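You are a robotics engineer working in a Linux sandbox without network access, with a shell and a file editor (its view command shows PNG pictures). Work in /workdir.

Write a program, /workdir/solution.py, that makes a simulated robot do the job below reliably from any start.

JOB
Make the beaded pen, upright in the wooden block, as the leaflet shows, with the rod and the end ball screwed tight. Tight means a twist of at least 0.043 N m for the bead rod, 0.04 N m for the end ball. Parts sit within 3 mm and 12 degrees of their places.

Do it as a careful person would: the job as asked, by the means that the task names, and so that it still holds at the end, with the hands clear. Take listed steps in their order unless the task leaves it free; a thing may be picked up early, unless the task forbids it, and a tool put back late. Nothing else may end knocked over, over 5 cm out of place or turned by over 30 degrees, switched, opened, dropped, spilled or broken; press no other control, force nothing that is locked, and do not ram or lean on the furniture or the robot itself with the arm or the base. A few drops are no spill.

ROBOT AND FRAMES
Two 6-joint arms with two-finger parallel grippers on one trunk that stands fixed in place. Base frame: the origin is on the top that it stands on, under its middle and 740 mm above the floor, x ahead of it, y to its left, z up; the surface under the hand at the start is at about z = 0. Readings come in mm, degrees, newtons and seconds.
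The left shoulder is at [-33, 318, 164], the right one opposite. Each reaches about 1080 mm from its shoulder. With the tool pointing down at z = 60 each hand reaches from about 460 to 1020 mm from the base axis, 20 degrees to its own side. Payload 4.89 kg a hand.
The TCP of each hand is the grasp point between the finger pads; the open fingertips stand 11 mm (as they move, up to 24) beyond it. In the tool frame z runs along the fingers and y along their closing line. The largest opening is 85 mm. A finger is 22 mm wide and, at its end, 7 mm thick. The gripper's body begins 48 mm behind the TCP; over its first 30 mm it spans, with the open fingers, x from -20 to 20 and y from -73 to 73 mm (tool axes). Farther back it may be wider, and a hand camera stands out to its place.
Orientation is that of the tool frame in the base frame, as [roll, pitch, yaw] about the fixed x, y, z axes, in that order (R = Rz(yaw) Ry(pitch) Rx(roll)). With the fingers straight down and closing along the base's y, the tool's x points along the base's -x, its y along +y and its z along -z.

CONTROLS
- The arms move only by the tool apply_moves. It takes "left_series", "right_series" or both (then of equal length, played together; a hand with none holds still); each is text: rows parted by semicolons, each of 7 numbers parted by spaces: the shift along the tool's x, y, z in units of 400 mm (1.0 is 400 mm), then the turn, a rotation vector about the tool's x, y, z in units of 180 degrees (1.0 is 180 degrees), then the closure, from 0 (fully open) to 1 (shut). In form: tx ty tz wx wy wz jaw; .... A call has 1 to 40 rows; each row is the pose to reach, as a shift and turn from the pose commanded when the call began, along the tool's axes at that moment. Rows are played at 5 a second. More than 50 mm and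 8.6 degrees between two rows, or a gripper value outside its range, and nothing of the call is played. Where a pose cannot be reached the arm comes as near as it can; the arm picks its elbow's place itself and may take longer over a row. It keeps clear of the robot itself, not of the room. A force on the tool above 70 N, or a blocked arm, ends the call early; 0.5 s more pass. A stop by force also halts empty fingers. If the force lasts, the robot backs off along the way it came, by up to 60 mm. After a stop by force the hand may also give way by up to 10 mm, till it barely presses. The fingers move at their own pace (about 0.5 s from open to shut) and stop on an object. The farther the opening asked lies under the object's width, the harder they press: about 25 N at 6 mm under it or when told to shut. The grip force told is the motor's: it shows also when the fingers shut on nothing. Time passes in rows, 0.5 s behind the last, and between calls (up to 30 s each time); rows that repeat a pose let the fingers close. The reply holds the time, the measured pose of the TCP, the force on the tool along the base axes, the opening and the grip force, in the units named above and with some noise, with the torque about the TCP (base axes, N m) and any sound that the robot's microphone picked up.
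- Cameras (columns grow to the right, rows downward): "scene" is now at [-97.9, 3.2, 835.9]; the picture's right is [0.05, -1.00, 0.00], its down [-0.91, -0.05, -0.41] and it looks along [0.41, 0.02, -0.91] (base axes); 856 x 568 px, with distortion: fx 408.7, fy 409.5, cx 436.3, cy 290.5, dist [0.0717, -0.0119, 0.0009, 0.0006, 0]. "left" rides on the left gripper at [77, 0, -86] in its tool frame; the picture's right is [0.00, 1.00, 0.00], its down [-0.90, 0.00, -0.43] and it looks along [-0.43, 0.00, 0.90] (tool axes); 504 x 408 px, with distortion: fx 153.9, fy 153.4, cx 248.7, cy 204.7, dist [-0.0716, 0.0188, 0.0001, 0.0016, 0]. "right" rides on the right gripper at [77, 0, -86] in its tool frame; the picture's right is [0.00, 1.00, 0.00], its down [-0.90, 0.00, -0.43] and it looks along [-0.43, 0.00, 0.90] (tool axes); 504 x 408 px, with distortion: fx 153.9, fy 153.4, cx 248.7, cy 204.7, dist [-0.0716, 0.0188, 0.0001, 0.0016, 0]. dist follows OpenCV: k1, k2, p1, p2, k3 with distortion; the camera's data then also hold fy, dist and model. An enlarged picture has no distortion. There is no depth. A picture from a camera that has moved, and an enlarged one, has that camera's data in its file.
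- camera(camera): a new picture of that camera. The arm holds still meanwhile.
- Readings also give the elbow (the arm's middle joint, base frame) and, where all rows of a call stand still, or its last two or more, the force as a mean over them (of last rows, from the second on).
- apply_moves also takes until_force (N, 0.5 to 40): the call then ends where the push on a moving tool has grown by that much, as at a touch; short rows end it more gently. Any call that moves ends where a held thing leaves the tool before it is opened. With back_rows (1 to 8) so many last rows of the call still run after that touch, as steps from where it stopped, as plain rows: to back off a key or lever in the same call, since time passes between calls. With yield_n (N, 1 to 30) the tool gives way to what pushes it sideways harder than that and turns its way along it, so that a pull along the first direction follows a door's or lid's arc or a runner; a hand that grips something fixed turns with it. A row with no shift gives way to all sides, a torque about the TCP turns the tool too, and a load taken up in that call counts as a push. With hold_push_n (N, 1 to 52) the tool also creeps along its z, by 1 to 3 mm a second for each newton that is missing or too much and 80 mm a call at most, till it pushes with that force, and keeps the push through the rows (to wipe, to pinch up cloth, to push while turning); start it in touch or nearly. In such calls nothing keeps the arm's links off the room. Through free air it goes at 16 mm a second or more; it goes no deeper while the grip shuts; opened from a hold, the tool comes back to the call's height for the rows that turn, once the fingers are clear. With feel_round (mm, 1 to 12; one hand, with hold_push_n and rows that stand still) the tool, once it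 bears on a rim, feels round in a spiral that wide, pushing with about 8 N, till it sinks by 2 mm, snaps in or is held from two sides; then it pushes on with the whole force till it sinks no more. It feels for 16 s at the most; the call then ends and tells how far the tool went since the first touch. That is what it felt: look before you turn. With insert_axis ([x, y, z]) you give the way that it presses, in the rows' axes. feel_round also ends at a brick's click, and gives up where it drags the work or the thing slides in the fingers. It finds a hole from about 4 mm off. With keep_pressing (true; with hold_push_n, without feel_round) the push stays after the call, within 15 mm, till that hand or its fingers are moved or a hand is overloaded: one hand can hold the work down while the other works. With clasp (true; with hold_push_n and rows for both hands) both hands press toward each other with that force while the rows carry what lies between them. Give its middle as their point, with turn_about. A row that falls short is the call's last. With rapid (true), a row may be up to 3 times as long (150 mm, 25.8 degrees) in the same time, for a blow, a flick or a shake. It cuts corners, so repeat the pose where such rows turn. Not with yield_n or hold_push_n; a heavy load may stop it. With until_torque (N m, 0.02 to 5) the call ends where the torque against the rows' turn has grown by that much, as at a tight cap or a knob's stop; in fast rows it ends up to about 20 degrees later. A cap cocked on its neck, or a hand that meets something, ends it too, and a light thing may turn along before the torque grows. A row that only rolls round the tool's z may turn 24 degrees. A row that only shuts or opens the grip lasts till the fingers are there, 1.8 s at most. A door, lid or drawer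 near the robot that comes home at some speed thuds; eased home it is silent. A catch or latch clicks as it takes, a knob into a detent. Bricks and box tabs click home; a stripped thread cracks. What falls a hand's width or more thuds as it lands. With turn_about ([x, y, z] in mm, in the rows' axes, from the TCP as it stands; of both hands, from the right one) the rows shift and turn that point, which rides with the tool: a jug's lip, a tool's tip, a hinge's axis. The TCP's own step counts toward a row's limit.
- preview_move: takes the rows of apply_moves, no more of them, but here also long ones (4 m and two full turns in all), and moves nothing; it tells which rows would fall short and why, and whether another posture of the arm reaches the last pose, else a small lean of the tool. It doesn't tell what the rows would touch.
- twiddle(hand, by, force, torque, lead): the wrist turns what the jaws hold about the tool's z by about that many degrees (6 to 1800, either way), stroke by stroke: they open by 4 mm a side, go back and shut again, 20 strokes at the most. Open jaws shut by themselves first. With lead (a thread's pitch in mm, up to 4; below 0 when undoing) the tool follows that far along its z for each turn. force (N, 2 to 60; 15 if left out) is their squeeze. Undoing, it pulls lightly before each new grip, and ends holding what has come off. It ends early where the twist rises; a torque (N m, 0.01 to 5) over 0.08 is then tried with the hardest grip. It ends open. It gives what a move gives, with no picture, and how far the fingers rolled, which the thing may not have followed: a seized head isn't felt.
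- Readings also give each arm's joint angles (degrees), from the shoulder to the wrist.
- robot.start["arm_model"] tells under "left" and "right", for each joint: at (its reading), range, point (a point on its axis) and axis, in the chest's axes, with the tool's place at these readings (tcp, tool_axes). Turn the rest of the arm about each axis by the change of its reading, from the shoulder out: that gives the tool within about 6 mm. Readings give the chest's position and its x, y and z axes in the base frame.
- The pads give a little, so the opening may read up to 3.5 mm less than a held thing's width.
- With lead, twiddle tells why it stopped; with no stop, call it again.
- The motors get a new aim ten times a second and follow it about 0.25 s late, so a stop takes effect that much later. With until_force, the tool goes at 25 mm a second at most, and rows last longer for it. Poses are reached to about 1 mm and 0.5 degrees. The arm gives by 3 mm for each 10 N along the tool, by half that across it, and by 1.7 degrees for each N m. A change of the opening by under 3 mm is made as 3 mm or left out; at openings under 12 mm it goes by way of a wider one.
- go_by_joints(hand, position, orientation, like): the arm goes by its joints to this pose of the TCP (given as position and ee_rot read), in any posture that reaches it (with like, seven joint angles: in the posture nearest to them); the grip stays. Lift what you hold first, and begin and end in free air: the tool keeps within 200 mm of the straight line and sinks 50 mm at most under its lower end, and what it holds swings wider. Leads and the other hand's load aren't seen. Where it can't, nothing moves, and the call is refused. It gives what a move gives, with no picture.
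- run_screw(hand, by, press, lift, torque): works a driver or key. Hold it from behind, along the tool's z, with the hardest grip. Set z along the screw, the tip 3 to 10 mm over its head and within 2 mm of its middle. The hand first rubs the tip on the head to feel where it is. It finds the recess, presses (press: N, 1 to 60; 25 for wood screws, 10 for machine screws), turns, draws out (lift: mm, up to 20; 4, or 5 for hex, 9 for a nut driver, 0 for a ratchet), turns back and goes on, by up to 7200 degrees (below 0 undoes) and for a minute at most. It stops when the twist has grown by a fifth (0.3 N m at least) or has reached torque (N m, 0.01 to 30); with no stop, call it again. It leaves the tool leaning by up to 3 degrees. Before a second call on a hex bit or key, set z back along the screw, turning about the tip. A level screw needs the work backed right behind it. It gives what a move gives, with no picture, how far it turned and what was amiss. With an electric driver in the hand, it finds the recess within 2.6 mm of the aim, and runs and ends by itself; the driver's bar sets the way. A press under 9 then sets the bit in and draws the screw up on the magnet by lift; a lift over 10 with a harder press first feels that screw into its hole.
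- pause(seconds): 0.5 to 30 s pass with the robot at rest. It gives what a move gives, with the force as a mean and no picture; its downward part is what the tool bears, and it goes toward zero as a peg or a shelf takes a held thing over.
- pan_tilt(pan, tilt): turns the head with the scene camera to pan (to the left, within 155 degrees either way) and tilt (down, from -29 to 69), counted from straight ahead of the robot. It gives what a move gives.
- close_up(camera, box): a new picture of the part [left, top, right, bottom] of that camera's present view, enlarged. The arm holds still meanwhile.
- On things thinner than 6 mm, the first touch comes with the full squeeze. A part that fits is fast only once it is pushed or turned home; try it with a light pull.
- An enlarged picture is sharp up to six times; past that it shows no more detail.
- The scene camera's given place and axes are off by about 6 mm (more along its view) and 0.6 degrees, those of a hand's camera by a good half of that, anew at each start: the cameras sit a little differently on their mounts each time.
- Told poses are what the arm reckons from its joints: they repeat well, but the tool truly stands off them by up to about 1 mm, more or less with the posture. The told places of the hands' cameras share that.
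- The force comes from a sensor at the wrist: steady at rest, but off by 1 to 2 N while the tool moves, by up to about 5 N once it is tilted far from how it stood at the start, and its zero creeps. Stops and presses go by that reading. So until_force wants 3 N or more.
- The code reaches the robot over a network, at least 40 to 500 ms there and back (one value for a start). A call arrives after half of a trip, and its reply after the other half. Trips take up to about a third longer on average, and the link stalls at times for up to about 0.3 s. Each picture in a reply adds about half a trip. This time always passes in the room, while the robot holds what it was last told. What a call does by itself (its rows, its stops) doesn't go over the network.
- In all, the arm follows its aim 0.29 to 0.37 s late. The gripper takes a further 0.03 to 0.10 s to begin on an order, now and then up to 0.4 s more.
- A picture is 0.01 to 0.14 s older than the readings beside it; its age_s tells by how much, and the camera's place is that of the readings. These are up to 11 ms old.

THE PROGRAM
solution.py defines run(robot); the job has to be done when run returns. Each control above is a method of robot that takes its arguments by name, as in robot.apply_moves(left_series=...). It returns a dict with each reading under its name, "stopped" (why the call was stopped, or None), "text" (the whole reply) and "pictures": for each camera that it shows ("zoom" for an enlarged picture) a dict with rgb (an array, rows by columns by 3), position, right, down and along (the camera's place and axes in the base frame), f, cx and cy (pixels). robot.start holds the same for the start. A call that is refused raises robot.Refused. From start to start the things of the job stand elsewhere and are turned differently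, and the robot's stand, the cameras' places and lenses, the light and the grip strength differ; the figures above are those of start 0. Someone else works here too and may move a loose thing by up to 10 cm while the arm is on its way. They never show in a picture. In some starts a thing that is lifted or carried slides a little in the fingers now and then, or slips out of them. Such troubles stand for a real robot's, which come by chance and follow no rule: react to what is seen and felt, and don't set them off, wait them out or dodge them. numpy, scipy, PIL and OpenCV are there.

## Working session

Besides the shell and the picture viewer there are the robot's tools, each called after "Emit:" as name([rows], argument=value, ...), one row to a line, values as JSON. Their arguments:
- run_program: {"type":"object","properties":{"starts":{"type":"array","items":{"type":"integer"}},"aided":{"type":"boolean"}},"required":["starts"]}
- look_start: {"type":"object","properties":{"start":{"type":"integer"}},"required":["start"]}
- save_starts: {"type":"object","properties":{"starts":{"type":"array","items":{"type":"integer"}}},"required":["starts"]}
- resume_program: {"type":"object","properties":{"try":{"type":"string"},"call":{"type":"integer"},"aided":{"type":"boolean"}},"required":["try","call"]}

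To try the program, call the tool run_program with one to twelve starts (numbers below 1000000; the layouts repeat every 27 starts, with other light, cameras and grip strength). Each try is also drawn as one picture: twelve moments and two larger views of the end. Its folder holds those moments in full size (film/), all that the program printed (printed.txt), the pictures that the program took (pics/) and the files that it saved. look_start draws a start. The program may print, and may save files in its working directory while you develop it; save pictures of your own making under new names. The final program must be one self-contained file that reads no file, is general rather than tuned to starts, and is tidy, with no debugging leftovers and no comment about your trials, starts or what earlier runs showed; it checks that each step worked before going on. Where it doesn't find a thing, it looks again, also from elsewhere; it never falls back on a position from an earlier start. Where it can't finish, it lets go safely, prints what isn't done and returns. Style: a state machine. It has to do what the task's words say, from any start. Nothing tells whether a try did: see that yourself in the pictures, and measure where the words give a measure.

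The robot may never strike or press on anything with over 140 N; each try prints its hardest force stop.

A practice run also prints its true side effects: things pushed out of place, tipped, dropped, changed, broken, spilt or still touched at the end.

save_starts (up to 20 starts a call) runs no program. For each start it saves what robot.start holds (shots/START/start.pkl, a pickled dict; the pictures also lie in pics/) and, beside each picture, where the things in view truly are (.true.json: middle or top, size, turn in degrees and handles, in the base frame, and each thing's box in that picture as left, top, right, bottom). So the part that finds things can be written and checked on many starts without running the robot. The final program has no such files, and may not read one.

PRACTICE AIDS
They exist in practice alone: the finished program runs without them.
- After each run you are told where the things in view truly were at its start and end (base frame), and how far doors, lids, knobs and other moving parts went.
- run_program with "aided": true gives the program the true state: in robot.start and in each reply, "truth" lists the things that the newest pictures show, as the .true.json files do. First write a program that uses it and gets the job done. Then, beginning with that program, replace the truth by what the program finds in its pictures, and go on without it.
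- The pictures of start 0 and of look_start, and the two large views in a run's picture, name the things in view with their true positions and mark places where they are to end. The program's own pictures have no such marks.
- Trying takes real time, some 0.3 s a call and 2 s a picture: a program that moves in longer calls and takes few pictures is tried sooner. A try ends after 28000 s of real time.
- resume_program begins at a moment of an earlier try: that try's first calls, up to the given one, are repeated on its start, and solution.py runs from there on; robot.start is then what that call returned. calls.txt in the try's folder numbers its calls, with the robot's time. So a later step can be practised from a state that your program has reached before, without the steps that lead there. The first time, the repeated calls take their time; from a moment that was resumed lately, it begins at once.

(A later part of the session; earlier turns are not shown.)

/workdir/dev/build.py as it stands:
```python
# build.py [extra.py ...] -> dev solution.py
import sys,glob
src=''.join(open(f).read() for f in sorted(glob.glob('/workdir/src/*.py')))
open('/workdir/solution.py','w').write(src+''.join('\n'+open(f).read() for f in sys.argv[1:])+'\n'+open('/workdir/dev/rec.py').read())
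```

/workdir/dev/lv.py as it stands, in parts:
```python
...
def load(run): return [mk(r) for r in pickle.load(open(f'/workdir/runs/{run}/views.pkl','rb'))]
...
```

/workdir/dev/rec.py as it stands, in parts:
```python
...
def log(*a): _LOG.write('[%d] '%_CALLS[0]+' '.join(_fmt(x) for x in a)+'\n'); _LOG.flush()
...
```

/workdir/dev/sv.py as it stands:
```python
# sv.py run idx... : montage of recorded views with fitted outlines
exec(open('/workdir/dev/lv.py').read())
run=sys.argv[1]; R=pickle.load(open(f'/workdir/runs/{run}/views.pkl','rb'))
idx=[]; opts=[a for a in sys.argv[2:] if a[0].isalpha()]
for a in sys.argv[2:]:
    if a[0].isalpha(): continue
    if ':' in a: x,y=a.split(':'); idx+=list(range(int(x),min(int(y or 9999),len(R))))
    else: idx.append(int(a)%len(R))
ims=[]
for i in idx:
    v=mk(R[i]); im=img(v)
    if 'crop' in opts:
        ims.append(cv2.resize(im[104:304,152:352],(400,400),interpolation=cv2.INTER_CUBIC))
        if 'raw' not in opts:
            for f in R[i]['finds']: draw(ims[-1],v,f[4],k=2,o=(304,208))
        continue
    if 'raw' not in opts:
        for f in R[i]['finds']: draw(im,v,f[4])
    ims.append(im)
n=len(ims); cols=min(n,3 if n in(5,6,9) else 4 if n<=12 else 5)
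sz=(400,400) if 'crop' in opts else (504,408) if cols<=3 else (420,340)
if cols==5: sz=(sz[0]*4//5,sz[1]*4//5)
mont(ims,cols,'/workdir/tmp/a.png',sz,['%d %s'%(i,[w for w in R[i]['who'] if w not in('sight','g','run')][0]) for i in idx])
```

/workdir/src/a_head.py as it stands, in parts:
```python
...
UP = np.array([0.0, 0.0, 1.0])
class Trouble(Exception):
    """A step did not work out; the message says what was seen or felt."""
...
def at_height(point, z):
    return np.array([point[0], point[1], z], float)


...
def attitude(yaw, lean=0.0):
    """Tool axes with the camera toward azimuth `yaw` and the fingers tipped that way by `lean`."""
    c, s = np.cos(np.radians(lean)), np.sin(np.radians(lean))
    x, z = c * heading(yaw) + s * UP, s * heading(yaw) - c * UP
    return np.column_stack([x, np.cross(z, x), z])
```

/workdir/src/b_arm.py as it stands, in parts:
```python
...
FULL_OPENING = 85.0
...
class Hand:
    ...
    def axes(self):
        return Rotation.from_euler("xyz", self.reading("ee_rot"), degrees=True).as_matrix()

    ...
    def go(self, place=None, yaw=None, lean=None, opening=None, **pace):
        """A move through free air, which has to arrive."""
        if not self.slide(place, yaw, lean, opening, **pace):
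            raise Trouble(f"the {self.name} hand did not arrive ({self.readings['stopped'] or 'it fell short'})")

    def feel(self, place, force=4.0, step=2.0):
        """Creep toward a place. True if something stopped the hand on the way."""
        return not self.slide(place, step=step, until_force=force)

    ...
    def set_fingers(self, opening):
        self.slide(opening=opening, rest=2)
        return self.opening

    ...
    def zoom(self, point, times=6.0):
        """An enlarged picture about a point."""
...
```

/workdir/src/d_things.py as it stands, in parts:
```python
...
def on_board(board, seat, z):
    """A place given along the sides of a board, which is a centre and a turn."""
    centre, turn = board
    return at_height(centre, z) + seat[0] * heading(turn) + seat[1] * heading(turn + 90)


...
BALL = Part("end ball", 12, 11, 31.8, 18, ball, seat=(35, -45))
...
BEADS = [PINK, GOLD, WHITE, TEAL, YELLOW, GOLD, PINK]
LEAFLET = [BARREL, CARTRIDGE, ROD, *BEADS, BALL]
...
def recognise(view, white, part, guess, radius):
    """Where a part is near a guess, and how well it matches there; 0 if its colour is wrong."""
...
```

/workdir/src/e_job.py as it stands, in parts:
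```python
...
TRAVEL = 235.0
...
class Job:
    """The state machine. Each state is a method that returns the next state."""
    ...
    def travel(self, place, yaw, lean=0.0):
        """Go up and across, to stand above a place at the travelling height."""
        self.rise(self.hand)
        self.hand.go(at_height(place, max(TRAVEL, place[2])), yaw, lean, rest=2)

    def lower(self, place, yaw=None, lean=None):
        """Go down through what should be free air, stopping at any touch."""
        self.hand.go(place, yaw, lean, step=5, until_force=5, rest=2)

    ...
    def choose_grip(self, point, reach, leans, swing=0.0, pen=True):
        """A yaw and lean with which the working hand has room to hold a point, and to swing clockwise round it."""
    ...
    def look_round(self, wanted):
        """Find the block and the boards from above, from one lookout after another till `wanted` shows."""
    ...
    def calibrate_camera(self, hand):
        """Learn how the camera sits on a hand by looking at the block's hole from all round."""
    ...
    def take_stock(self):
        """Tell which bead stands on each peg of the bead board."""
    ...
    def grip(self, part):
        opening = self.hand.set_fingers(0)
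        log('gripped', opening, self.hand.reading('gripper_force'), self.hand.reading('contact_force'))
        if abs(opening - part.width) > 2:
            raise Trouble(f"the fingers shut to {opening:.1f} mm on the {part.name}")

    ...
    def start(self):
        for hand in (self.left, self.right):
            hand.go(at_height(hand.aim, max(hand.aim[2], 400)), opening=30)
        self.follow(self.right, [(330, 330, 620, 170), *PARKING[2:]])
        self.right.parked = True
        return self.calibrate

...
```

View /workdir/tmp/a.png

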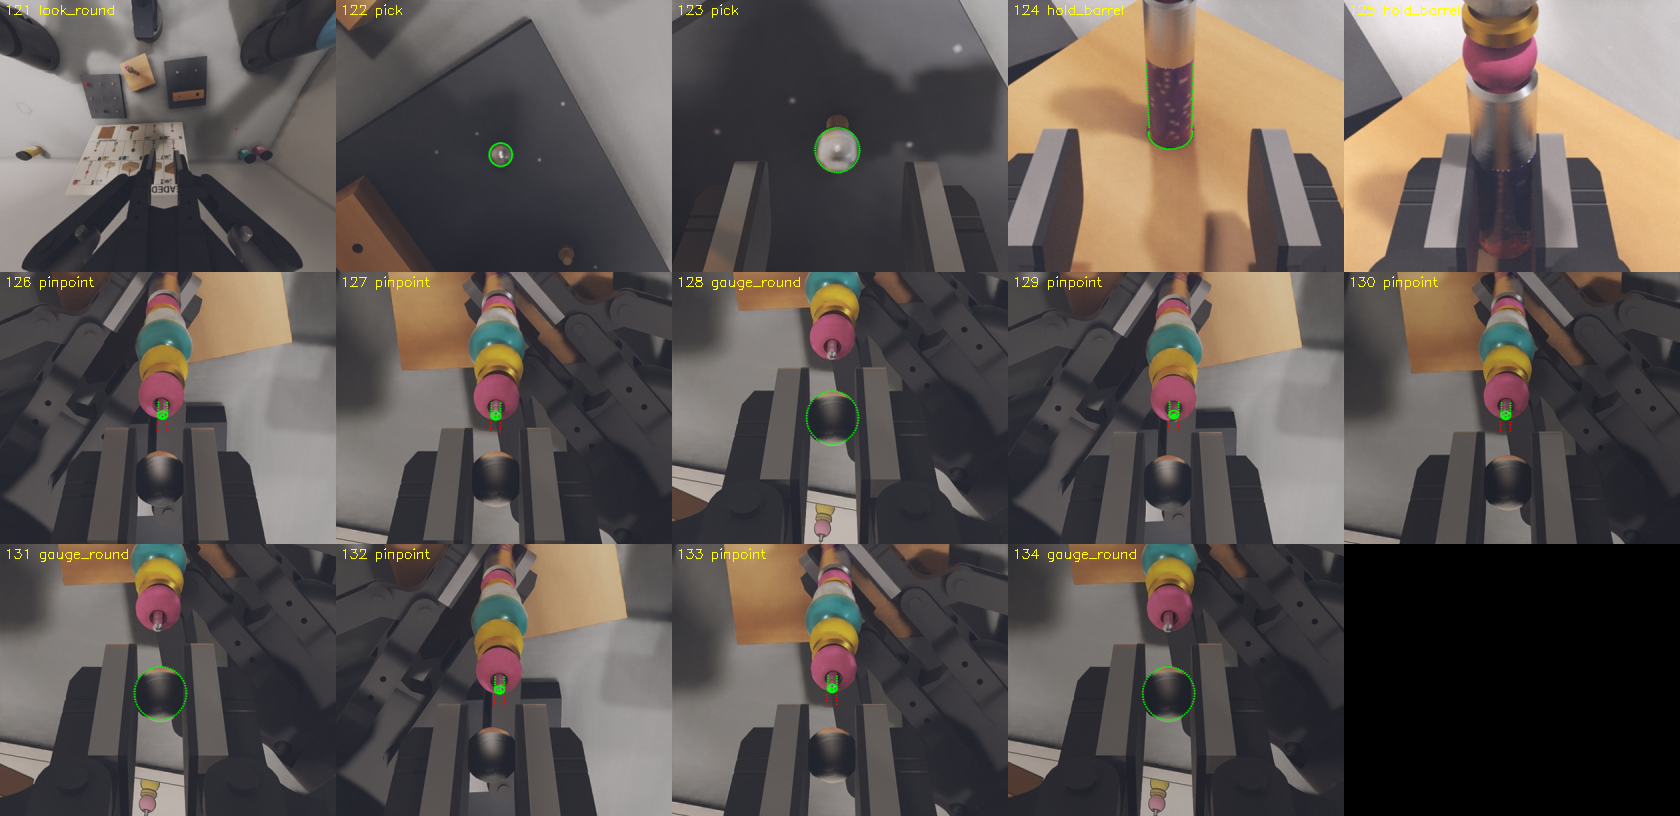

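```bash
cd /workdir; grep -H "\] ball \|\] held" runs/0[23]*/log.txt | cut -c1-260 | tail -40; for s in 0 13 16; do grep -B1 -A8 "pick end ball" runs/032_start$s/log.txt | cut -c1-200| head -12; done; cat runs/032_start13/printed.txt | head -30; ls runs/032_start13
```

```text
runs/031_start2/log.txt:[440] held [-0.19 -0.05 18.8 ] [ 0.22 -0.12 18.8 ] 0.556
runs/031_start2/log.txt:[463] held [ 0.36  0.17 18.26] [ 0.68  0.22 18.2 ] 0.623
runs/031_start2/log.txt:[465] held [ 0.28  0.07 18.27] [ 0.68  0.22 18.2 ] 0.609
runs/031_start2/log.txt:[512] held [ 0.57  0.14 18.29] [ 0.3   0.12 18.29] 0.657
runs/031_start2/log.txt:[514] held [ 0.59  0.15 18.29] [ 0.3   0.12 18.29] 0.676
runs/031_start2/log.txt:[517] ball True [ 171.1  -177.27  174.  ] [ 0.6 -0.3  0.2] [('short pe', [170.0, -177.0, 46.0], -88.0, 0), ('bead rod', [171.0, -177.0, 124.0], -106.0, 0), ('end ball', [171.0, -177.0, 175.0], 31.0, 1)]
runs/031_start3/log.txt:[234] held [-1.56 -0.06 17.48] [-0.45 -0.58 17.48] 0.471
runs/031_start3/log.txt:[236] held [-1.54 -0.   17.48] [-0.45 -0.58 17.48] 0.472
runs/031_start3/log.txt:[259] held [-0.03  0.14 18.35] [ 0.14 -0.6  18.35] 0.483
runs/031_start3/log.txt:[261] held [ 0.05  0.17 18.35] [ 0.14 -0.6  18.35] 0.491
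runs/031_start3/log.txt:[284] held [ 0.69 -0.02 17.81] [ 0.67 -0.09 17.81] 0.599
runs/031_start3/log.txt:[286] held [ 0.65  0.03 17.81] [ 0.67 -0.09 17.81] 0.579
runs/031_start3/log.txt:[309] held [ 0.34  0.21 17.53] [ 0.37  0.07 17.53] 0.526
runs/031_start3/log.txt:[311] held [ 0.29  0.14 17.53] [ 0.37  0.07 17.53] 0.531
runs/031_start3/log.txt:[334] held [ 0.45  0.24 17.32] [-0.1  -0.74 17.32] 0.592
runs/031_start3/log.txt:[336] held [ 0.51  0.29 17.32] [-0.1  -0.74 17.32] 0.591
runs/031_start3/log.txt:[359] held [-0.18  0.17 18.76] [ 0.22 -0.02 18.76] 0.499
runs/031_start3/log.txt:[361] held [-0.14  0.11 18.76] [ 0.22 -0.02 18.76] 0.51
runs/031_start3/log.txt:[402] held [ 0.69  0.12 18.1 ] [ 0.63  0.16 18.1 ] 0.53
runs/031_start3/log.txt:[404] held [ 0.7   0.05 18.1 ] [ 0.63  0.16 18.1 ] 0.51
runs/031_start3/log.txt:[451] held [-0.25 -0.18 18.89] [-0.24 -0.55 18.89] 0.64
runs/031_start3/log.txt:[453] held [-0.24 -0.16 18.89] [-0.24 -0.55 18.89] 0.642
runs/031_start3/log.txt:[456] ball True [278.75  19.54 173.91] [-1.   1.3  1.1] [('short pe', [278.0, 20.0, 46.0], -116.0, 0), ('bead rod', [278.0, 19.0, 124.0], -137.0, 0), ('end ball', [278.0, 19.0, 175.0], -15.0, 1)]
runs/031_start5/log.txt:[280] held [ 0.15 -0.04 17.05] [ 0.22  0.62 17.05] 0.535
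runs/031_start5/log.txt:[282] held [ 0.23  0.03 17.05] [ 0.22  0.62 17.05] 0.554
runs/031_start5/log.txt:[305] held [-0.9   0.08 19.09] [-0.07  0.66 19.09] 0.449
runs/031_start5/log.txt:[307] held [-1.08 -0.21 19.09] [-0.07  0.66 19.09] 0.439
runs/031_start5/log.txt:[330] held [ 0.76 -0.07 17.28] [ 0.65  0.22 17.28] 0.554
runs/031_start5/log.txt:[332] held [ 0.77 -0.16 17.27] [ 0.65  0.22 17.28] 0.567
runs/031_start5/log.txt:[355] held [ 0.42 -0.2  17.42] [ 0.18  0.1  17.42] 0.514
runs/031_start5/log.txt:[357] held [ 0.38 -0.21 17.42] [ 0.18  0.1  17.42] 0.509
runs/031_start5/log.txt:[380] held [ 0.78  0.06 17.79] [ 0.44  0.26 17.79] 0.574
runs/031_start5/log.txt:[382] held [ 0.83  0.05 17.79] [ 0.44  0.26 17.79] 0.584
runs/031_start5/log.txt:[405] held [ 0.35 -0.11 18.24] [-0.19  0.44 18.25] 0.49
runs/031_start5/log.txt:[407] held [ 0.5  -0.17 18.24] [-0.19  0.44 18.25] 0.471
runs/031_start5/log.txt:[430] held [ 0.43 -0.04 17.66] [ 0.64 -0.09 17.66] 0.534
runs/031_start5/log.txt:[432] held [ 0.57 -0.02 17.66] [ 0.64 -0.09 17.66] 0.556
runs/031_start5/log.txt:[479] held [ 0.69  0.01 18.59] [ 0.41 -0.51 18.59] 0.657
runs/031_start5/log.txt:[481] held [ 0.59 -0.02 18.59] [ 0.41 -0.51 18.59] 0.645
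runs/031_start5/log.txt:[484] ball True [ 254.85 -101.88  174.01] [0.1 0.  1.6] [('short pe', [254.0, -101.0, 46.0], -115.0, 0), ('bead rod', [254.0, -101.0, 124.0], -128.0, 1), ('end ball', [254.0, -102.0, 175.0], -11.0, 0)]
[469] grip 240.2 0 30.0
[471] pick end ball [237.44 162.5   31.8 ] [0.44 2.5  0.  ] 0.782 #122
[473] pick end ball [237.26 162.28  31.8 ] [-0.18 -0.22  0.  ] 0.869 #123
[475] gripped 11.5 25.1 [-0.3  0.3  0.9]
[476] == set_ball 951.1
[483] hold 240 [-51, -47, -38, -21, -7, 10, 27, 40, 40, 40, 40, -1000, -1000, -1000, -1000, -1000]
[488] sight barrel [233.98 -23.73  46.  ] [1.11 2.68 0.  ] 0.704 #124
[490] gripped 12.0 24.5 [ 1.1  2.4 -1.8]
[492]   SLID end ball [-0.78  0.34 18.7   3.  ] [-0.73  0.33 18.    7.  ] at [ 220.6 -110.8  660. ]
[494] grip 268.1 0.025 30.0
[499] pinpoint rod's tip [232.48 -26.34 172.05] [-0.39  0.06  0.05] 0.624 [#126, #127]
[467] grip 245.7 0 30.0
[469] pick end ball [149.93 105.69  31.8 ] [0.97 2.26 0.  ] 0.64 #122
[471] pick end ball [149.   105.47  31.8 ] [-0.93 -0.21  0.  ] 0.827 #123
[473] gripped 11.6 44.0 [ 1.6 -1.  -0.6]
[474] == set_ball 829.3
[481] hold 240 [-51, -48, -43, -27, -13, 4, 21, 30, 28, -1000, -1000, -1000, -1000, -1000, -1000, -1000]
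[486] sight barrel [156.32 -38.36  46.  ] [0.56 0.79 0.  ] 0.742 #124
[488] gripped 12.0 44.0 [ 3.9 -1.4 -1. ]
[492] grip 275.9 8.54e-05 30.0
[497] pinpoint rod's tip [154.82 -39.6  171.51] [-0.95 -0.44 -0.49] 0.57 [#126, #127]
[498]    tips [0.5] #128
[432] grip 249.4 0 30.0
[434] pick end ball [128.6  148.04  31.8 ] [-0.96  2.89  0.  ] 0.673 #110
[436] pick end ball [128.28 148.09  31.8 ] [-0.32  0.05  0.  ] 0.858 #111
[438] gripped 11.7 21.5 [0.  0.4 0.7]
[439] == set_ball 807.0
[446] hold 235 [-48, -52, -37, -24, -10, 7, 10, 6, 2, -1000, -1000, -1000, -1000, -1000, -1000, -1000]
[451] sight barrel [129.11 -56.38  46.  ] [1.31 1.28 0.  ] 0.744 #112
[453] gripped 12.0 22.2 [ 1.1  1.9 -0.3]
[457] grip 278.1 -0.025 30.0
[462] pinpoint rod's tip [127.64 -57.95 171.39] [-0.16 -0.28 -0.61] 0.607 [#114, #115]
[463]    tips [0.55] #116
barrel: in place
cartridge: in place
bead rod: in place
pink bead: in place
gold spacer: in place
white bead: in place
teal bead: in place
yellow bead: in place
gold spacer: in place
pink bead: in place
end ball: it does not go onto the rod's tip
end ball: it does not go onto the rod's tip
end ball: the fingers shut to 2.4 mm on the end ball
end ball: the fingers shut to 2.4 mm on the end ball
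end ball: the fingers shut to 2.4 mm on the end ball
end ball: it slipped out of the right hand
Not done: end ball
calls.txt
film
film.png
log.txt
pics
printed.txt
solution.py
views.pkl
```

```bash
cd /workdir; for s in 0 13 16; do echo "# $s"; sed -n '/== screw_rod/,/== locate/p' runs/032_start$s/log.txt | grep -v "hold\|sight\|pinpoint" | sed "s/, ('end ball.*//" | cut -c1-200 | grep -v "gripped 2" | head -32; done; for r in runs/0[23]*; do grep -H "wrench\|'bead rod'.*124" $r/log.txt 2>/dev/null | sed "s/, ('end ball.*//" | head -4 | cut -c1-200; done | head -50
```

```text
# 0
[183] == screw_rod 349.1
[197] gripped 12.0 24.7 [ 0.8  2.6 -1.7]
[201] grip 268.1 0 29.9
[236] [('short pe', [232.0, -26.0, 46.0], -145.0, 1), ('bead rod', [232.0, -27.0, 124.0], -108.0, 1)]
[236] == tighten_rod 497.0
[237] grip 268.1 0 29.9
[243] grip 254.1 -25 19.1
[246] gripped 12.0 24.7 [-1.9  0.  -0.5]
[247]   STOP apply_moves stopped in row 6 (right hand): the torque grew by the amount asked; the commanded pose is  [225.7, -32.0, 108.6] [-0.6, -0.4, -1.9]
[252]    felt [0.15 0.13 0.13 0.09]
[257]    felt [0.02 0.01 0.03 0.02]
[257] wrench 218.1 0.106 [-0.2 -1.2 -1.5] [('short pe', [232.0, -26.0, 46.0], -148.0, 1), ('bead rod', [232.0, -27.0, 124.0], -135.0, 1)
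[266] == locate 557.6
# 13
[181] == screw_rod 297.4
[195] gripped 12.4 43.8 [ 3.5 -1.6 -0.3]
[199] grip 275.9 0 29.9
[234] [('short pe', [155.0, -39.0, 46.0], -142.0, 1), ('bead rod', [155.0, -40.0, 124.0], -103.0, 1)]
[234] == tighten_rod 432.4
[235] grip 275.9 0 29.9
[241] grip 261.9 -25 18.4
[244] gripped 12.0 44.1 [-2.4 -0.1 -2.4]
[245]   STOP apply_moves stopped in row 6 (right hand): the torque grew by the amount asked; the commanded pose is  [151.1, -45.7, 108.7] [-0.8, 0.3, -3.3]
[250]    felt [0.18 0.18 0.16 0.16]
[255]    felt [0.01 0.01 0.03 0.  ]
[255] wrench 225.9 0.155 [-1.1 -1.1 -3.2] [('short pe', [155.0, -40.0, 46.0], -143.0, 1), ('bead rod', [155.0, -40.0, 124.0], -121.0, 1)
[264] == locate 486.7
# 16
[146] == screw_rod 266.0
[160] gripped 12.0 21.6 [ 1.9  1.5 -0.1]
[164] grip 278.1 0 29.9
[199] [('short pe', [128.0, -57.0, 46.0], -73.0, 1), ('bead rod', [127.0, -58.0, 124.0], -133.0, 1)]
[199] == tighten_rod 403.1
[200] grip 278.1 0 29.9
[206] grip 253.9 -25 19.2
[209] gripped 12.0 22.2 [-3.2  1.3  0.1]
[210]   STOP apply_moves stopped in row 6 (right hand): the torque grew by the amount asked; the commanded pose is  [121.1, -63.9, 108.1] [-0.8, 1.4, -0.2]
[215]    felt [0.07 0.06 0.07 0.05]
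[220]    felt [ 0.01 -0.   -0.03 -0.03]
[220] wrench 217.9 0.0744 [-0.3  0.6 -0.4] [('short pe', [128.0, -58.0, 46.0], -73.0, 1), ('bead rod', [128.0, -58.0, 124.0], -158.0, 1)
[229] == locate 457.6
runs/023_start16/log.txt:[141]    end 2.3 [ 5.6 -1.8  0.1] -0.00123 [('short pe', [127.0, -58.0, 46.0], -110.0, 3), ('bead rod', [124.0, -55.0, 126.0], 33.0, 4)]
runs/023_start16/log.txt:[159]    end 2.3 [ 4.8 -3.8  0.9] -0.0121 [('short pe', [126.0, -60.0, 46.0], -108.0, 3), ('bead rod', [123.0, -56.0, 124.0], 78.0, 4)]
runs/023_start16/log.txt:[165]    end 2.3 [ 5.1 -2.6  1. ] 0.00075 [('short pe', [126.0, -60.0, 46.0], -109.0, 3), ('bead rod', [122.0, -57.0, 124.0], -89.0, 4)]
runs/023_start16/log.txt:[171]    end 2.3 [ 2.8 -1.1  1.3] 0.0104 [('short pe', [126.0, -61.0, 46.0], -111.0, 2), ('bead rod', [123.0, -58.0, 124.0], -92.0, 3)]
runs/025_start0/log.txt:[160]    end 2.4 [0.3 0.3 0.1] 0.05 [('short pe', [232.0, -26.0, 46.0], -93.0, 0), ('bead rod', [232.0, -26.0, 124.0], 55.0, 0)]
runs/025_start0/log.txt:[166]    end 2.4 [-0.6  0.   0. ] 0.0399 [('short pe', [233.0, -26.0, 46.0], -93.0, 0), ('bead rod', [232.0, -26.0, 124.0], -77.0, 0)]
runs/025_start0/log.txt:[172]    end 2.4 [-0.8 -0.3  0. ] 0.0201 [('short pe', [233.0, -26.0, 46.0], -93.0, 0), ('bead rod', [232.0, -26.0, 124.0], -77.0, 0)]
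runs/025_start0/log.txt:[185]    turn 275.0 [-0.9 -0.7 -0.4] 0.00757 [('short pe', [233.0, -26.0, 46.0], -92.0, 0), ('bead rod', [232.0, -26.0, 124.0], -82.0, 0)]
runs/030_start0/log.txt:[167]    end 2.4 [ 0.  -1.8 -0.2] 0.0298 [('short pe', [235.0, -25.0, 46.0], -92.0, 1), ('bead rod', [234.0, -24.0, 124.0], 55.0, 1)]
runs/030_start0/log.txt:[173]    end 2.4 [0.6 0.2 0.1] 0.03 [('short pe', [235.0, -25.0, 46.0], -92.0, 0), ('bead rod', [234.0, -25.0, 124.0], -79.0, 0)]
runs/030_start0/log.txt:[179]    end 2.4 [1.7 0.5 0. ] 0.0199 [('short pe', [235.0, -25.0, 46.0], -91.0, 0), ('bead rod', [234.0, -25.0, 124.0], -79.0, 1)]
runs/030_start0/log.txt:[192]    turn 275.0 [-1.2 -0.9 -0.6] 0.0891 [('short pe', [235.0, -25.0, 46.0], -91.0, 0), ('bead rod', [235.0, -25.0, 124.0], -84.0, 0)]
runs/031_start13/log.txt:[177] [('short pe', [154.0, -43.0, 46.0], -92.0, 0), ('bead rod', [154.0, -43.0, 124.0], -76.0, 0)]
runs/031_start13/log.txt:[198] wrench 240.0 0.0679 [-1.  -0.8 -3. ] [('short pe', [154.0, -43.0, 46.0], -92.0, 0), ('bead rod', [154.0, -43.0, 124.0], -93.0, 0)
runs/031_start13/log.txt:[211] wrench 257.0 0.172 [-1.7 -0.9 -3. ] [('short pe', [154.0, -43.0, 46.0], -92.0, 0), ('bead rod', [154.0, -43.0, 124.0], -93.0, 0)
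runs/031_start13/log.txt:[256] [('wooden p', [154.0, -43.0, 23.0], -70.0, 0), ('pink bea', [154.0, -43.0, 100.0], -57.0, 0), ('pink bea', [241.0, -252.0, 31.0], -90.0, 0), ('bead rod', [154.0, -43.0, 
runs/031_start19/log.txt:[176] [('short pe', [294.0, -114.0, 46.0], -119.0, 0), ('bead rod', [294.0, -114.0, 124.0], -109.0, 0)]
runs/031_start19/log.txt:[197] wrench 256.1 0.0622 [ 1.  -0.7 -0.6] [('short pe', [294.0, -114.0, 46.0], -119.0, 0), ('bead rod', [294.0, -114.0, 124.0], -123.0, 0)
runs/031_start19/log.txt:[210] wrench 249.6 0.13 [ 1.7 -0.8  0.1] [('short pe', [294.0, -115.0, 46.0], -119.0, 0), ('bead rod', [294.0, -114.0, 124.0], -128.0, 0)
runs/031_start19/log.txt:[255] [('wooden p', [294.0, -115.0, 23.0], -85.0, 0), ('pink bea', [294.0, -114.0, 100.0], -90.0, 0), ('pink bea', [369.0, -332.0, 31.0], -103.0, 0), ('bead rod', [294.0, -115
runs/031_start2/log.txt:[176] [('short pe', [171.0, -177.0, 46.0], -85.0, 1), ('bead rod', [170.0, -178.0, 124.0], -83.0, 1)]
runs/031_start2/log.txt:[205] [('bead rod', [170.0, -178.0, 124.0], -104.0, 1)]
runs/031_start2/log.txt:[256] [('short pe', [170.0, -177.0, 46.0], -86.0, 1), ('bead rod', [170.0, -178.0, 124.0], -104.0, 1)]
runs/031_start2/log.txt:[277] wrench 300.5 0.11 [ 1.3  0.8 -1. ] [('short pe', [170.0, -177.0, 46.0], -87.0, 1), ('bead rod', [170.0, -178.0, 124.0], -106.0, 1)
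runs/031_start3/log.txt:[177] [('short pe', [278.0, 19.0, 46.0], -114.0, 0), ('bead rod', [278.0, 19.0, 124.0], -118.0, 0)]
runs/031_start3/log.txt:[198] wrench 237.6 0.12 [-0.7  0.7  0.4] [('short pe', [278.0, 19.0, 46.0], -116.0, 0), ('bead rod', [279.0, 19.0, 124.0], -136.0, 0)
runs/031_start3/log.txt:[243] [('wooden p', [278.0, 19.0, 23.0], -89.0, 0), ('pink bea', [279.0, 20.0, 100.0], -95.0, 0), ('pink bea', [307.0, -196.0, 31.0], -94.0, 0), ('bead rod', [278.0, 19.0, 124.
runs/031_start3/log.txt:[268] [('wooden p', [278.0, 19.0, 23.0], -89.0, 0), ('gold spa', [362.0, -200.0, 28.0], -94.0, 0), ('gold spa', [279.0, 19.0, 108.0], -89.0, 0), ('bead rod', [278.0, 19.0, 124.
runs/031_start5/log.txt:[176] [('short pe', [254.0, -100.0, 46.0], -116.0, 2), ('bead rod', [255.0, -98.0, 124.0], -104.0, 2)]
runs/031_start5/log.txt:[188] wrench 220.0 0 [0.4 0.2 0.5] [('short pe', [253.0, -100.0, 46.0], -117.0, 2), ('bead rod', [255.0, -98.0, 124.0], -130.0, 2)
runs/031_start5/log.txt:[201] wrench 243.6 0.0546 [ 0.4 -0.4  0.3] [('short pe', [254.0, -100.0, 46.0], -117.0, 2), ('bead rod', [255.0, -98.0, 124.0], -130.0, 2)
runs/031_start5/log.txt:[214] wrench 208.0 0.046 [ 0.4 -0.4  0.4] [('short pe', [253.0, -100.0, 46.0], -119.0, 2), ('bead rod', [254.0, -98.0, 124.0], -131.0, 2)
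runs/032_start0/log.txt:[236] [('short pe', [232.0, -26.0, 46.0], -145.0, 1), ('bead rod', [232.0, -27.0, 124.0], -108.0, 1)]
runs/032_start0/log.txt:[257] wrench 218.1 0.106 [-0.2 -1.2 -1.5] [('short pe', [232.0, -26.0, 46.0], -148.0, 1), ('bead rod', [232.0, -27.0, 124.0], -135.0, 1)
runs/032_start13/log.txt:[234] [('short pe', [155.0, -39.0, 46.0], -142.0, 1), ('bead rod', [155.0, -40.0, 124.0], -103.0, 1)]
runs/032_start13/log.txt:[255] wrench 225.9 0.155 [-1.1 -1.1 -3.2] [('short pe', [155.0, -40.0, 46.0], -143.0, 1), ('bead rod', [155.0, -40.0, 124.0], -121.0, 1)
runs/032_start16/log.txt:[199] [('short pe', [128.0, -57.0, 46.0], -73.0, 1), ('bead rod', [127.0, -58.0, 124.0], -133.0, 1)]
runs/032_start16/log.txt:[220] wrench 217.9 0.0744 [-0.3  0.6 -0.4] [('short pe', [128.0, -58.0, 46.0], -73.0, 1), ('bead rod', [128.0, -58.0, 124.0], -158.0, 1)
runs/032_start16/log.txt:[484] wrench 118.0 0 [-0.2  0.3  0. ] [('short pe', [128.0, -58.0, 46.0], -72.0, 0), ('bead rod', [128.0, -58.0, 124.0], -158.0, 0)
runs/032_start16/log.txt:[490] wrench 118.0 0 [0.  0.6 0.3] [('short pe', [128.0, -58.0, 46.0], -72.0, 0), ('bead rod', [128.0, -58.0, 124.0], -157.0, 0)
runs/032_start5/log.txt:[184] [('short pe', [251.0, -99.0, 46.0], -162.0, 0), ('bead rod', [251.0, -99.0, 124.0], -155.0, 0)]
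runs/032_start5/log.txt:[205] wrench 218.1 0.00611 [ 0.6 -0.5  0.3] [('short pe', [251.0, -99.0, 46.0], -162.0, 0), ('bead rod', [251.0, -99.0, 124.0], -179.0, 0)
runs/032_start5/log.txt:[217] wrench 218.1 0.0224 [ 0.1 -0.1  0.4] [('short pe', [251.0, -99.0, 46.0], -162.0, 0), ('bead rod', [251.0, -99.0, 124.0], -179.0, 0)
runs/032_start5/log.txt:[229] wrench 218.1 4.06e-05 [-0.1 -0.9  0.3] [('short pe', [251.0, -99.0, 46.0], -162.0, 0), ('bead rod', [251.0, -99.0, 124.0], -179.0, 0)
```

```bash
cd /workdir; python3 - <<'E'
import json,glob
f=sorted(glob.glob('shots/*/*scene*.true.json')+glob.glob('shots/*/pics/*scene*.true.json'))[0]
d=json.load(open(f)); 
L=d if isinstance(d,list) else d.get('things',d)
for t in L:
    if any(k in t['name'] for k in ('ball','rod','barrel')): print(t)
E
sed -n '/== thread_bead/,/== recover/p' runs/032_start5/log.txt | cut -c1-200 | head -20; sed -n '/== recover/,$p' runs/032_start5/log.txt | cut -c1-200 | grep -v "tint\|stock\|board" | head -40;  python3 dev/sv.py 032_start5 56:62 
```

```text
{'name': 'short pen barrel', 'centre': [322.0, 233.0, 54.0], 'size': [12.0, 12.0, 71.0], 'yaw': -91.0, 'tilt': 0, 'foot_top_z': [18.0, 89.0], 'box': [335, 247, 345, 261]}
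{'name': 'bead rod', 'centre': [237.0, 234.0, 66.0], 'size': [12.0, 12.0, 96.0], 'yaw': -91.0, 'tilt': 0, 'foot_top_z': [18.0, 114.0], 'box': [327, 280, 341, 302]}
{'name': 'end ball', 'centre': [237.0, 164.0, 32.0], 'size': [12.0, 12.0, 11.0], 'yaw': -91.0, 'tilt': 0, 'foot_top_z': [26.0, 37.0], 'box': [366, 296, 372, 302]}
[295] == thread_bead 599.1
[296] grip 164.2 0 30.0
[302] pinpoint rod's tip [251.47 -99.21 171.97] [ 0.28  0.03 -0.03] 0.641 [#58, #59]
[303]    tips [0.19 0.17 0.18 0.14 0.17 0.12 0.14] #60
[303] TROUBLE the pink bead does not show in the fingers
[303] == recover 610.4
[328] == thread_bead 654.2
[329] grip 164.2 -0.05 30.0
[335] pinpoint rod's tip [252.04 -94.44 173.7 ] [0.85 4.8  1.7 ] 0.348 [#74, #75]
[335] TROUBLE the rod's tip is not where it should be
[335] == recover 665.4
[339] == thread_bead 672.9
[340] grip 164.2 -0.05 30.0
[345] pinpoint rod's tip [252.02 -96.91 172.92] [0.83 2.33 0.92] 0.285 [#77, #78]
[345] TROUBLE the rod's tip is not where it should be
[345] == recover 685.1
[349] == thread_bead 692.5
[350] grip 164.2 -0.05 30.0
[355] pinpoint rod's tip [251.62 -95.67 170.37] [ 0.42  3.57 -1.63] 0.283 [#80, #81]
[355] TROUBLE the rod's tip is not where it should be
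[303] == recover 610.4
[304] LOST pink bead [('pink bea', [251.0, -100.0, 247.0], -139.0, 2), ('pink bea', [322.0, -323.0, 31.0], -97.0, 0)]
[308] layout {'block': (array([252., -99.,   0.]), 65.0), 'parts': (array([267., 105.,   0.]), np.float64(257.5)), 'beads': (array([ 327., -273.,    0.]), np.float64(262.5))}
[308] [('pink bea', [250.0, -102.0, 173.0], -134.0, 40), ('pink bea', [322.0, -323.0, 31.0], -97.0, 0)]
[308] == locate 620.1
[310] layout {'block': (array([252., -99.,   0.]), 65.0), 'parts': (array([270., 105.,   0.]), np.float64(257.5)), 'beads': (array([ 327., -273.,    0.]), np.float64(262.5))}
[320] == pick 629.6
[321] grip 119.2 0 30.0
[323] pick pink bead [ 322.15 -323.87   31.  ] [-0.  -0.4  0. ] 0.791 #72
[325] pick pink bead [ 322.19 -323.45   31.  ] [0.03 0.42 0.  ] 0.675 #73
[327] gripped 12.1 26.8 [0.6 0.8 0.5]
[328] == thread_bead 654.2
[329] grip 164.2 -0.05 30.0
[335] pinpoint rod's tip [252.04 -94.44 173.7 ] [0.85 4.8  1.7 ] 0.348 [#74, #75]
[335] TROUBLE the rod's tip is not where it should be
[335] == recover 665.4
[339] layout {'block': (array([252., -99.,   0.]), 65.0), 'beads': (array([ 327., -273.,    0.]), np.float64(262.5)), 'parts': (array([270., 105.,   0.]), np.float64(257.5))}
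[339] [('pink bea', [250.0, -102.0, 173.0], -134.0, 40), ('pink bea', [289.0, -199.0, 362.0], -41.0, 1)]
[339] == thread_bead 672.9
[340] grip 164.2 -0.05 30.0
[345] pinpoint rod's tip [252.02 -96.91 172.92] [0.83 2.33 0.92] 0.285 [#77, #78]
[345] TROUBLE the rod's tip is not where it should be
[345] == recover 685.1
[349] layout {'block': (array([252., -99.,   0.]), 65.0), 'beads': (array([ 327., -273.,    0.]), np.float64(262.5)), 'parts': (array([267., 105.,   0.]), np.float64(257.5))}
[349] [('pink bea', [250.0, -102.0, 173.0], -134.0, 40), ('pink bea', [289.0, -199.0, 362.0], -41.0, 1)]
[349] == thread_bead 692.5
[350] grip 164.2 -0.05 30.0
[355] pinpoint rod's tip [251.62 -95.67 170.37] [ 0.42  3.57 -1.63] 0.283 [#80, #81]
[355] TROUBLE the rod's tip is not where it should be
[355] == recover 705.8
[359] layout {'block': (array([252., -99.,   0.]), 65.0), 'parts': (array([267., 105.,   0.]), np.float64(257.5)), 'beads': (array([ 327., -273.,    0.]), np.float64(262.5))}
[359] [('pink bea', [250.0, -102.0, 173.0], -134.0, 40), ('pink bea', [289.0, -199.0, 362.0], -41.0, 1)]
[359] == thread_bead 713.1
[360] grip 164.2 -0.05 30.0
[365] pinpoint rod's tip [ 255.79 -108.23  172.76] [ 4.59 -8.99  0.76] 0.245 [#83, #84]
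[365] TROUBLE the rod's tip is not where it should be
[365] == give_up 725.8
[366] grip 119.2 -0.05 30.0
```

View /workdir/tmp/a.png

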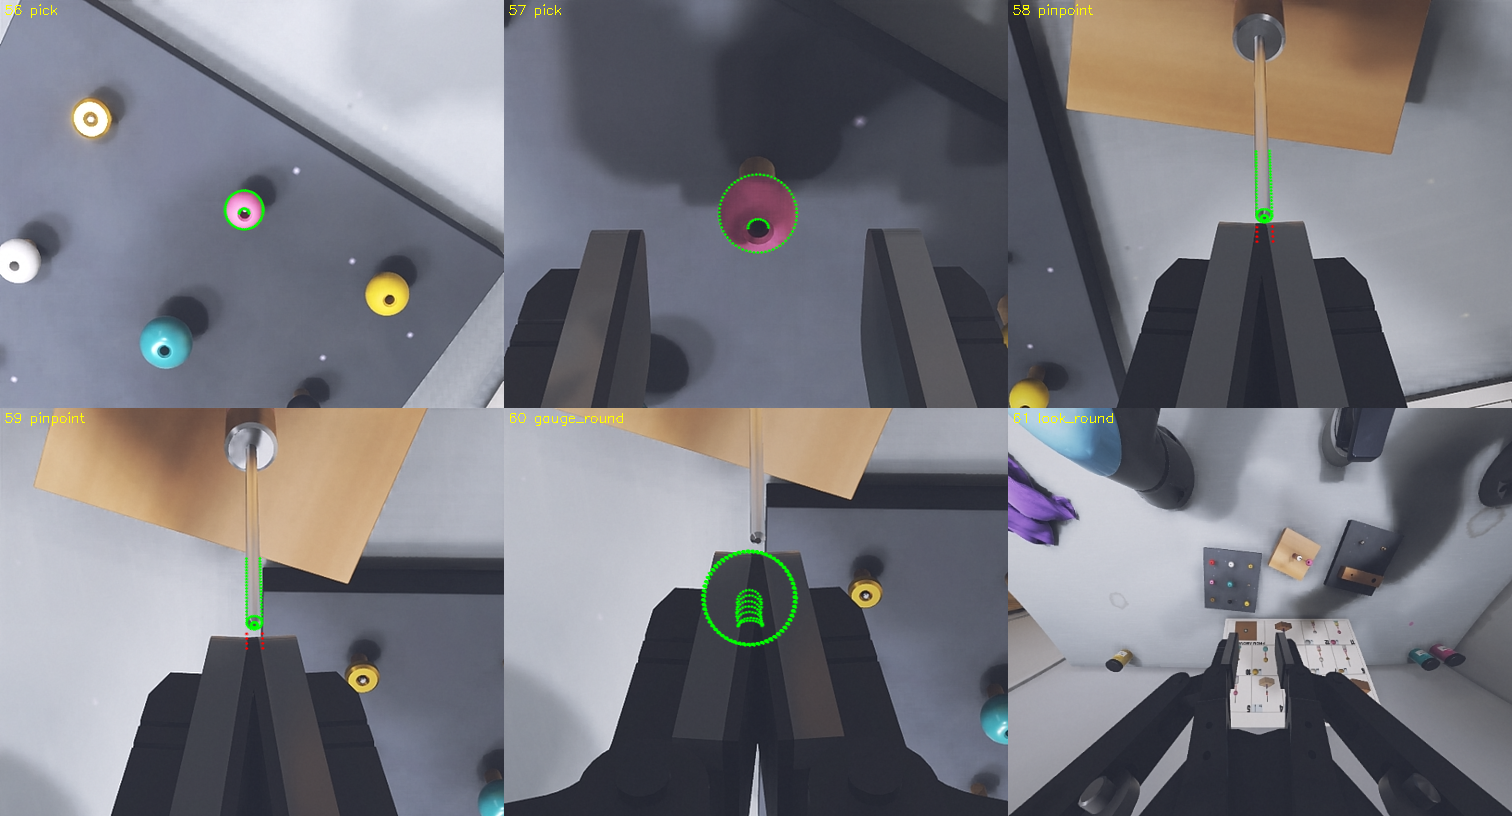

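```bash
cd /workdir; sed -n '286,304p' runs/032_start5/calls.txt | cut -c1-300; ls runs/032_start5/film runs/032_start5/pics | head -30; python3 - <<'E'
import pickle
R=pickle.load(open('/workdir/runs/032_start5/views.pkl','rb'))
for i in range(55,62): r=R[i]; print(i,r['who'][1],r['place'],r['w'],r['time'])
E
```

```text
286 579.0 s close_up
287 579.6 s close_up
288 580.6 s preview_move
289 583.9 s apply_moves
290 584.2 s close_up
291 592.4 s apply_moves
292 592.7 s close_up
293 595.2 s apply_moves
294 596.9 s apply_moves
295 599.1 s apply_moves
296 599.5 s preview_move
297 601.5 s apply_moves
298 604.3 s apply_moves
299 606.6 s apply_moves
300 606.9 s close_up
301 610.4 s apply_moves
302 610.7 s close_up
303 611.4 s close_up
304 613.3 s apply_moves
runs/032_start5/film:
00_0s.png
01_26s.png
02_66s.png
03_94s.png
04_126s.png
05_162s.png
06_238s.png
07_295s.png
08_373s.png
09_462s.png
10_636s.png
11_747s.png

runs/032_start5/pics:
000_left.json
000_left.png
000_right.json
000_right.png
000_scene.json
000_scene.png
009_left.json
009_left.png
013_zoom.json
013_zoom.png
016_zoom.json
016_zoom.png
018_zoom.json
018_zoom.png
021_zoom.json
55 locate [ 351.8 -223.3  234.8] 30.1 573.8
56 run [ 335.3 -220.2  234.8] 30.1 583.9
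57 run [ 334.  -220.2   72.8] 30.1 592.4
58 mate [250.9 -99.6 211.3] 5.6 606.6
59 mate [250.9 -99.7 211.8] 5.6 610.4
60 gauge [250.9 -99.7 211.8] 5.6 610.4
61 recover [ 289.1 -198.6  379.5] 30.1 620.1
```

```bash
cd /workdir; grep -H "left the tool\|SLID\|slipped" runs/0[0-2]*/log.txt runs/03[01]*/log.txt runs/0*/printed.txt 2>/dev/null | grep -v "^runs/032" | cut -c1-210 | head -40; ls runs | tr '\n' ' '; cat dev/e8.py | head -60
```

```text
runs/021_start16/log.txt:[82]   STOP apply_moves stopped in row 6 (right hand): the held thing left the tool; the commanded pose is now the [209.4, 123.5, 148.4] [0.1, 0.6, -0.2]
runs/030_start0/log.txt:[68]   SLID barrel [-0.31 -0.41 34.9   0.  ] [-5.84  0.38 37.1  18.  ] at [232.5 -26.7  98.1]
runs/030_start0/log.txt:[69]   SLID barrel [-5.84  0.38 37.1  18.  ] [-9.52  0.59 37.22  7.  ] at [231.5 -30.4  92.3]
runs/030_start0/log.txt:[70]   SLID barrel [-9.52  0.59 37.22  7.  ] [-7.34  0.05 46.16  0.  ] at [231.4 -30.4  92.2]
runs/030_start0/log.txt:[247]   SLID pink bead [ 0.58 -0.56 17.3   1.  ] [ 0.33 -1.32 29.2   0.  ] at [236.3 -24.6 129.2]
runs/030_start0/log.txt:[272]   SLID gold spacer [-0.37 -0.59 18.9   0.  ] [ 0.31 -0.9  23.9   0.  ] at [235.9 -24.7 131.9]
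runs/030_start0/log.txt:[322]   SLID teal bead [ 0.25 -0.91 18.3   2.  ] [-0.14  0.02 17.7   0.  ] at [235.9 -24.9 147.7]
runs/030_start0/log.txt:[347]   SLID yellow bead [ 0.72 -0.15 17.8   2.  ] [ 0.53 -0.35 18.9   0.  ] at [236.6 -25.2 163.9]
runs/030_start0/log.txt:[372]   SLID gold spacer [ 1.34 -0.94 18.7   2.  ] [-0.04 -0.34 22.9   0.  ] at [235.4 -24.9 175.9]
runs/030_start0/log.txt:[397]   SLID pink bead [ 0.54 -1.16 17.7   2.  ] [ 1.14 -0.78 20.3   0.  ] at [236.3 -24.3 180.3]
runs/030_start0/log.txt:[419]   SLID end ball [ 0.07  0.1  18.5   1.  ] [ 0.45  0.35 17.4   4.  ] at [237.5 163.3 235.4]
runs/030_start0/log.txt:[445]   SLID end ball [ 0.45  0.35 17.4   4.  ] [-0.38  0.23 17.9   1.  ] at [234.4 -25.  192.9]
runs/030_start2/log.txt:[95]   SLID cartridge [ 1.49  0.01 52.2   1.  ] [ 0.39  0.91 55.4   1.  ] at [ 171.7 -176.5  106.4]
runs/021_start16/printed.txt:<run_path>.Trouble: the right hand did not arrive (stopped in row 6 (right hand): the held thing left the tool; the commanded pose is now the measured one)
002_start1 003_start1 004_start0 005_start0 006_start0 007_start0 008_start0 009_start0 010_start0 011_start0 012_start0 013_start2 014_start2 015_start2 016_start16 016_start19 016_start2 017_start16 018_start16 019_start16 020_start16 021_start16 022_start16 023_start16 024_start16 025_start0 025_start2 026_start2 027_start2 028_start0 028_start2 029_start0 029_start2 030_start0 030_start2 031_start13 031_start19 031_start2 031_start3 031_start5 031_start9 032_start0 032_start13 032_start16 032_start2 032_start5 032_start9 def run(robot):
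    b=resumed(robot); L='left'; Rh='right'
    n='bead rod'; pen=np.array([232,-25.6,0])
    def st(tag,r):
        T=np.array(r['right_torque']);F=np.array(r['right_contact_force']); ta=T[2]+np.cross((np.array(r['right_position'])-pen)/1e3,F)[2]
        b.cam(L); print(tag,'Tz %.3f'%ta,F,r['right_ee_rot'][2],[(t['yaw'],t['tilt'],t['foot_top_z'][0]) for t in b.truth if t['name'] in(n,'short pen barrel')],(r['stopped'] or '')[:70],[ (k,r[k]) for k in r if 'sound' in k or 'hear' in k])
    b.move(Rh,pen+[0,0,163],down(160),w=25); b.move(Rh,pen+[0,0,210],down(130))
    R=side(-50,65); P=pen+[0,0,92]-18*R[:,2]
    b.move(Rh,P+[0,0,100],R); print(b.last['right_joint angles']); b.move(Rh,P,step=5,until_force=4); b.zoom(Rh,pen+[0,0,92]); b.zoom(L,pen+[0,0,82],half=60)
    r=b.move(Rh,w=0,hold=2); b.zoom(Rh,pen+[0,0,92]); b.zoom(L,pen+[0,0,82],half=60); b.cam('scene'); st('shut',r)
    for i in range(18):
        r=orbit(b,Rh,pen,-5,3); st('turn %d'%(5*i+5),r)
```

```bash
cd /workdir; cat > dev/x1.py <<'E'
def inhand(job, tag, pic=True):
    h=job.hand
    if pic:
        r=job.robot.camera(camera=h.name); job.readings.update({k:v for k,v in r.items() if k=='truth'})
    c=[t for t in job.readings.get('truth') or [] if job.part.name in t['name']]
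    if not c: log('   in',tag,h.opening,'not seen'); return
    t=min(c,key=lambda t:np.linalg.norm(t['centre']-h.place))
    log('   in',tag,job.part.name,'t',job.readings['time'],'w',h.opening,h.axes.T@(t['centre']-h.place),'tilt',t['tilt'],'yaw',t['yaw'],'at',t['centre'])
def cycle(job, wait=0, part=None):
    part=part or job.part; hand=job.hand; point=job.source
    yaw, lean = job.choose_grip(point, part.reach, (0, -10, -20) if part in BEADS else (0,))
    along = attitude(yaw, lean)[:, 2]
    hand.jaw = 1 - 30 / FULL_OPENING
    job.travel(point - 42 * along, yaw, lean)
    for radius, reach in ((10, 42), (3, part.reach + abs(lean) / 10)):
        view = hand.zoom(point)
        point, match = recognise(view, hand.white, part, point, radius)
        if match<.38: raise Trouble('gone')
        job.lower(point - reach * along)
    job.grip(part); home=hand.aim.copy(); inhand(job,'grip')
    try:
        hand.go(hand.aim + 40 * UP, step=8); inhand(job,'lift')
        hand.go(at_height(hand.aim,TRAVEL)); inhand(job,'up',False)
        hand.go(at_height(job.pen,TRAVEL),yaw+40); inhand(job,'over')
        for _ in range(wait):
            job.readings.update(job.robot.pause(seconds=20)); inhand(job,'wait')
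        if wait:
            for l in (10,-10):
                hand.go(lean=l); inhand(job,'lean%d'%l)
            hand.go(lean=0)
        hand.go(at_height(home,TRAVEL),yaw); inhand(job,'back',False)
        if abs(hand.opening-part.width)>2: raise Trouble('lost')
        hand.go(home+12*UP); hand.feel(home,3); hand.set_fingers(30); inhand(job,'set')
    except Trouble as t:
        log('TROUBLE',t); inhand(job,'after'); hand.go(at_height(hand.aim,max(hand.aim[2],100))); inhand(job,'after2')
        hand.go(at_height(job.pen,90)+[0,0,0]) if 0 else None
        hand.set_fingers(30); inhand(job,'opened'); job.robot.camera(camera='scene')
def run(robot):
    job=Job(robot); job.start(); job.calibrate_camera(job.left)
    job.look_round('beads'); job.take_stock(); stock=list(job.stock)
    for k in range(10):
        _,bead,point=stock[k%len(stock)]
        job.step=LEAFLET.index(bead); job.source=point; log('== pick',k,bead.name)
        try: cycle(job)
        except Trouble as t: log('TROUBLE',t)
    job.calibrate_camera(job.right); job.step=10
    for reach in (18,14):
        job.look_round('parts'); job.source=on_board(job.layout['parts'],BALL.seat,BALL.mark); log('== ball',reach)
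        try: cycle(job,2,BALL._replace(reach=reach))
        except Trouble as t: log('TROUBLE',t)
E
python3 dev/build.py dev/x1.py
```

```text
(no output)
```

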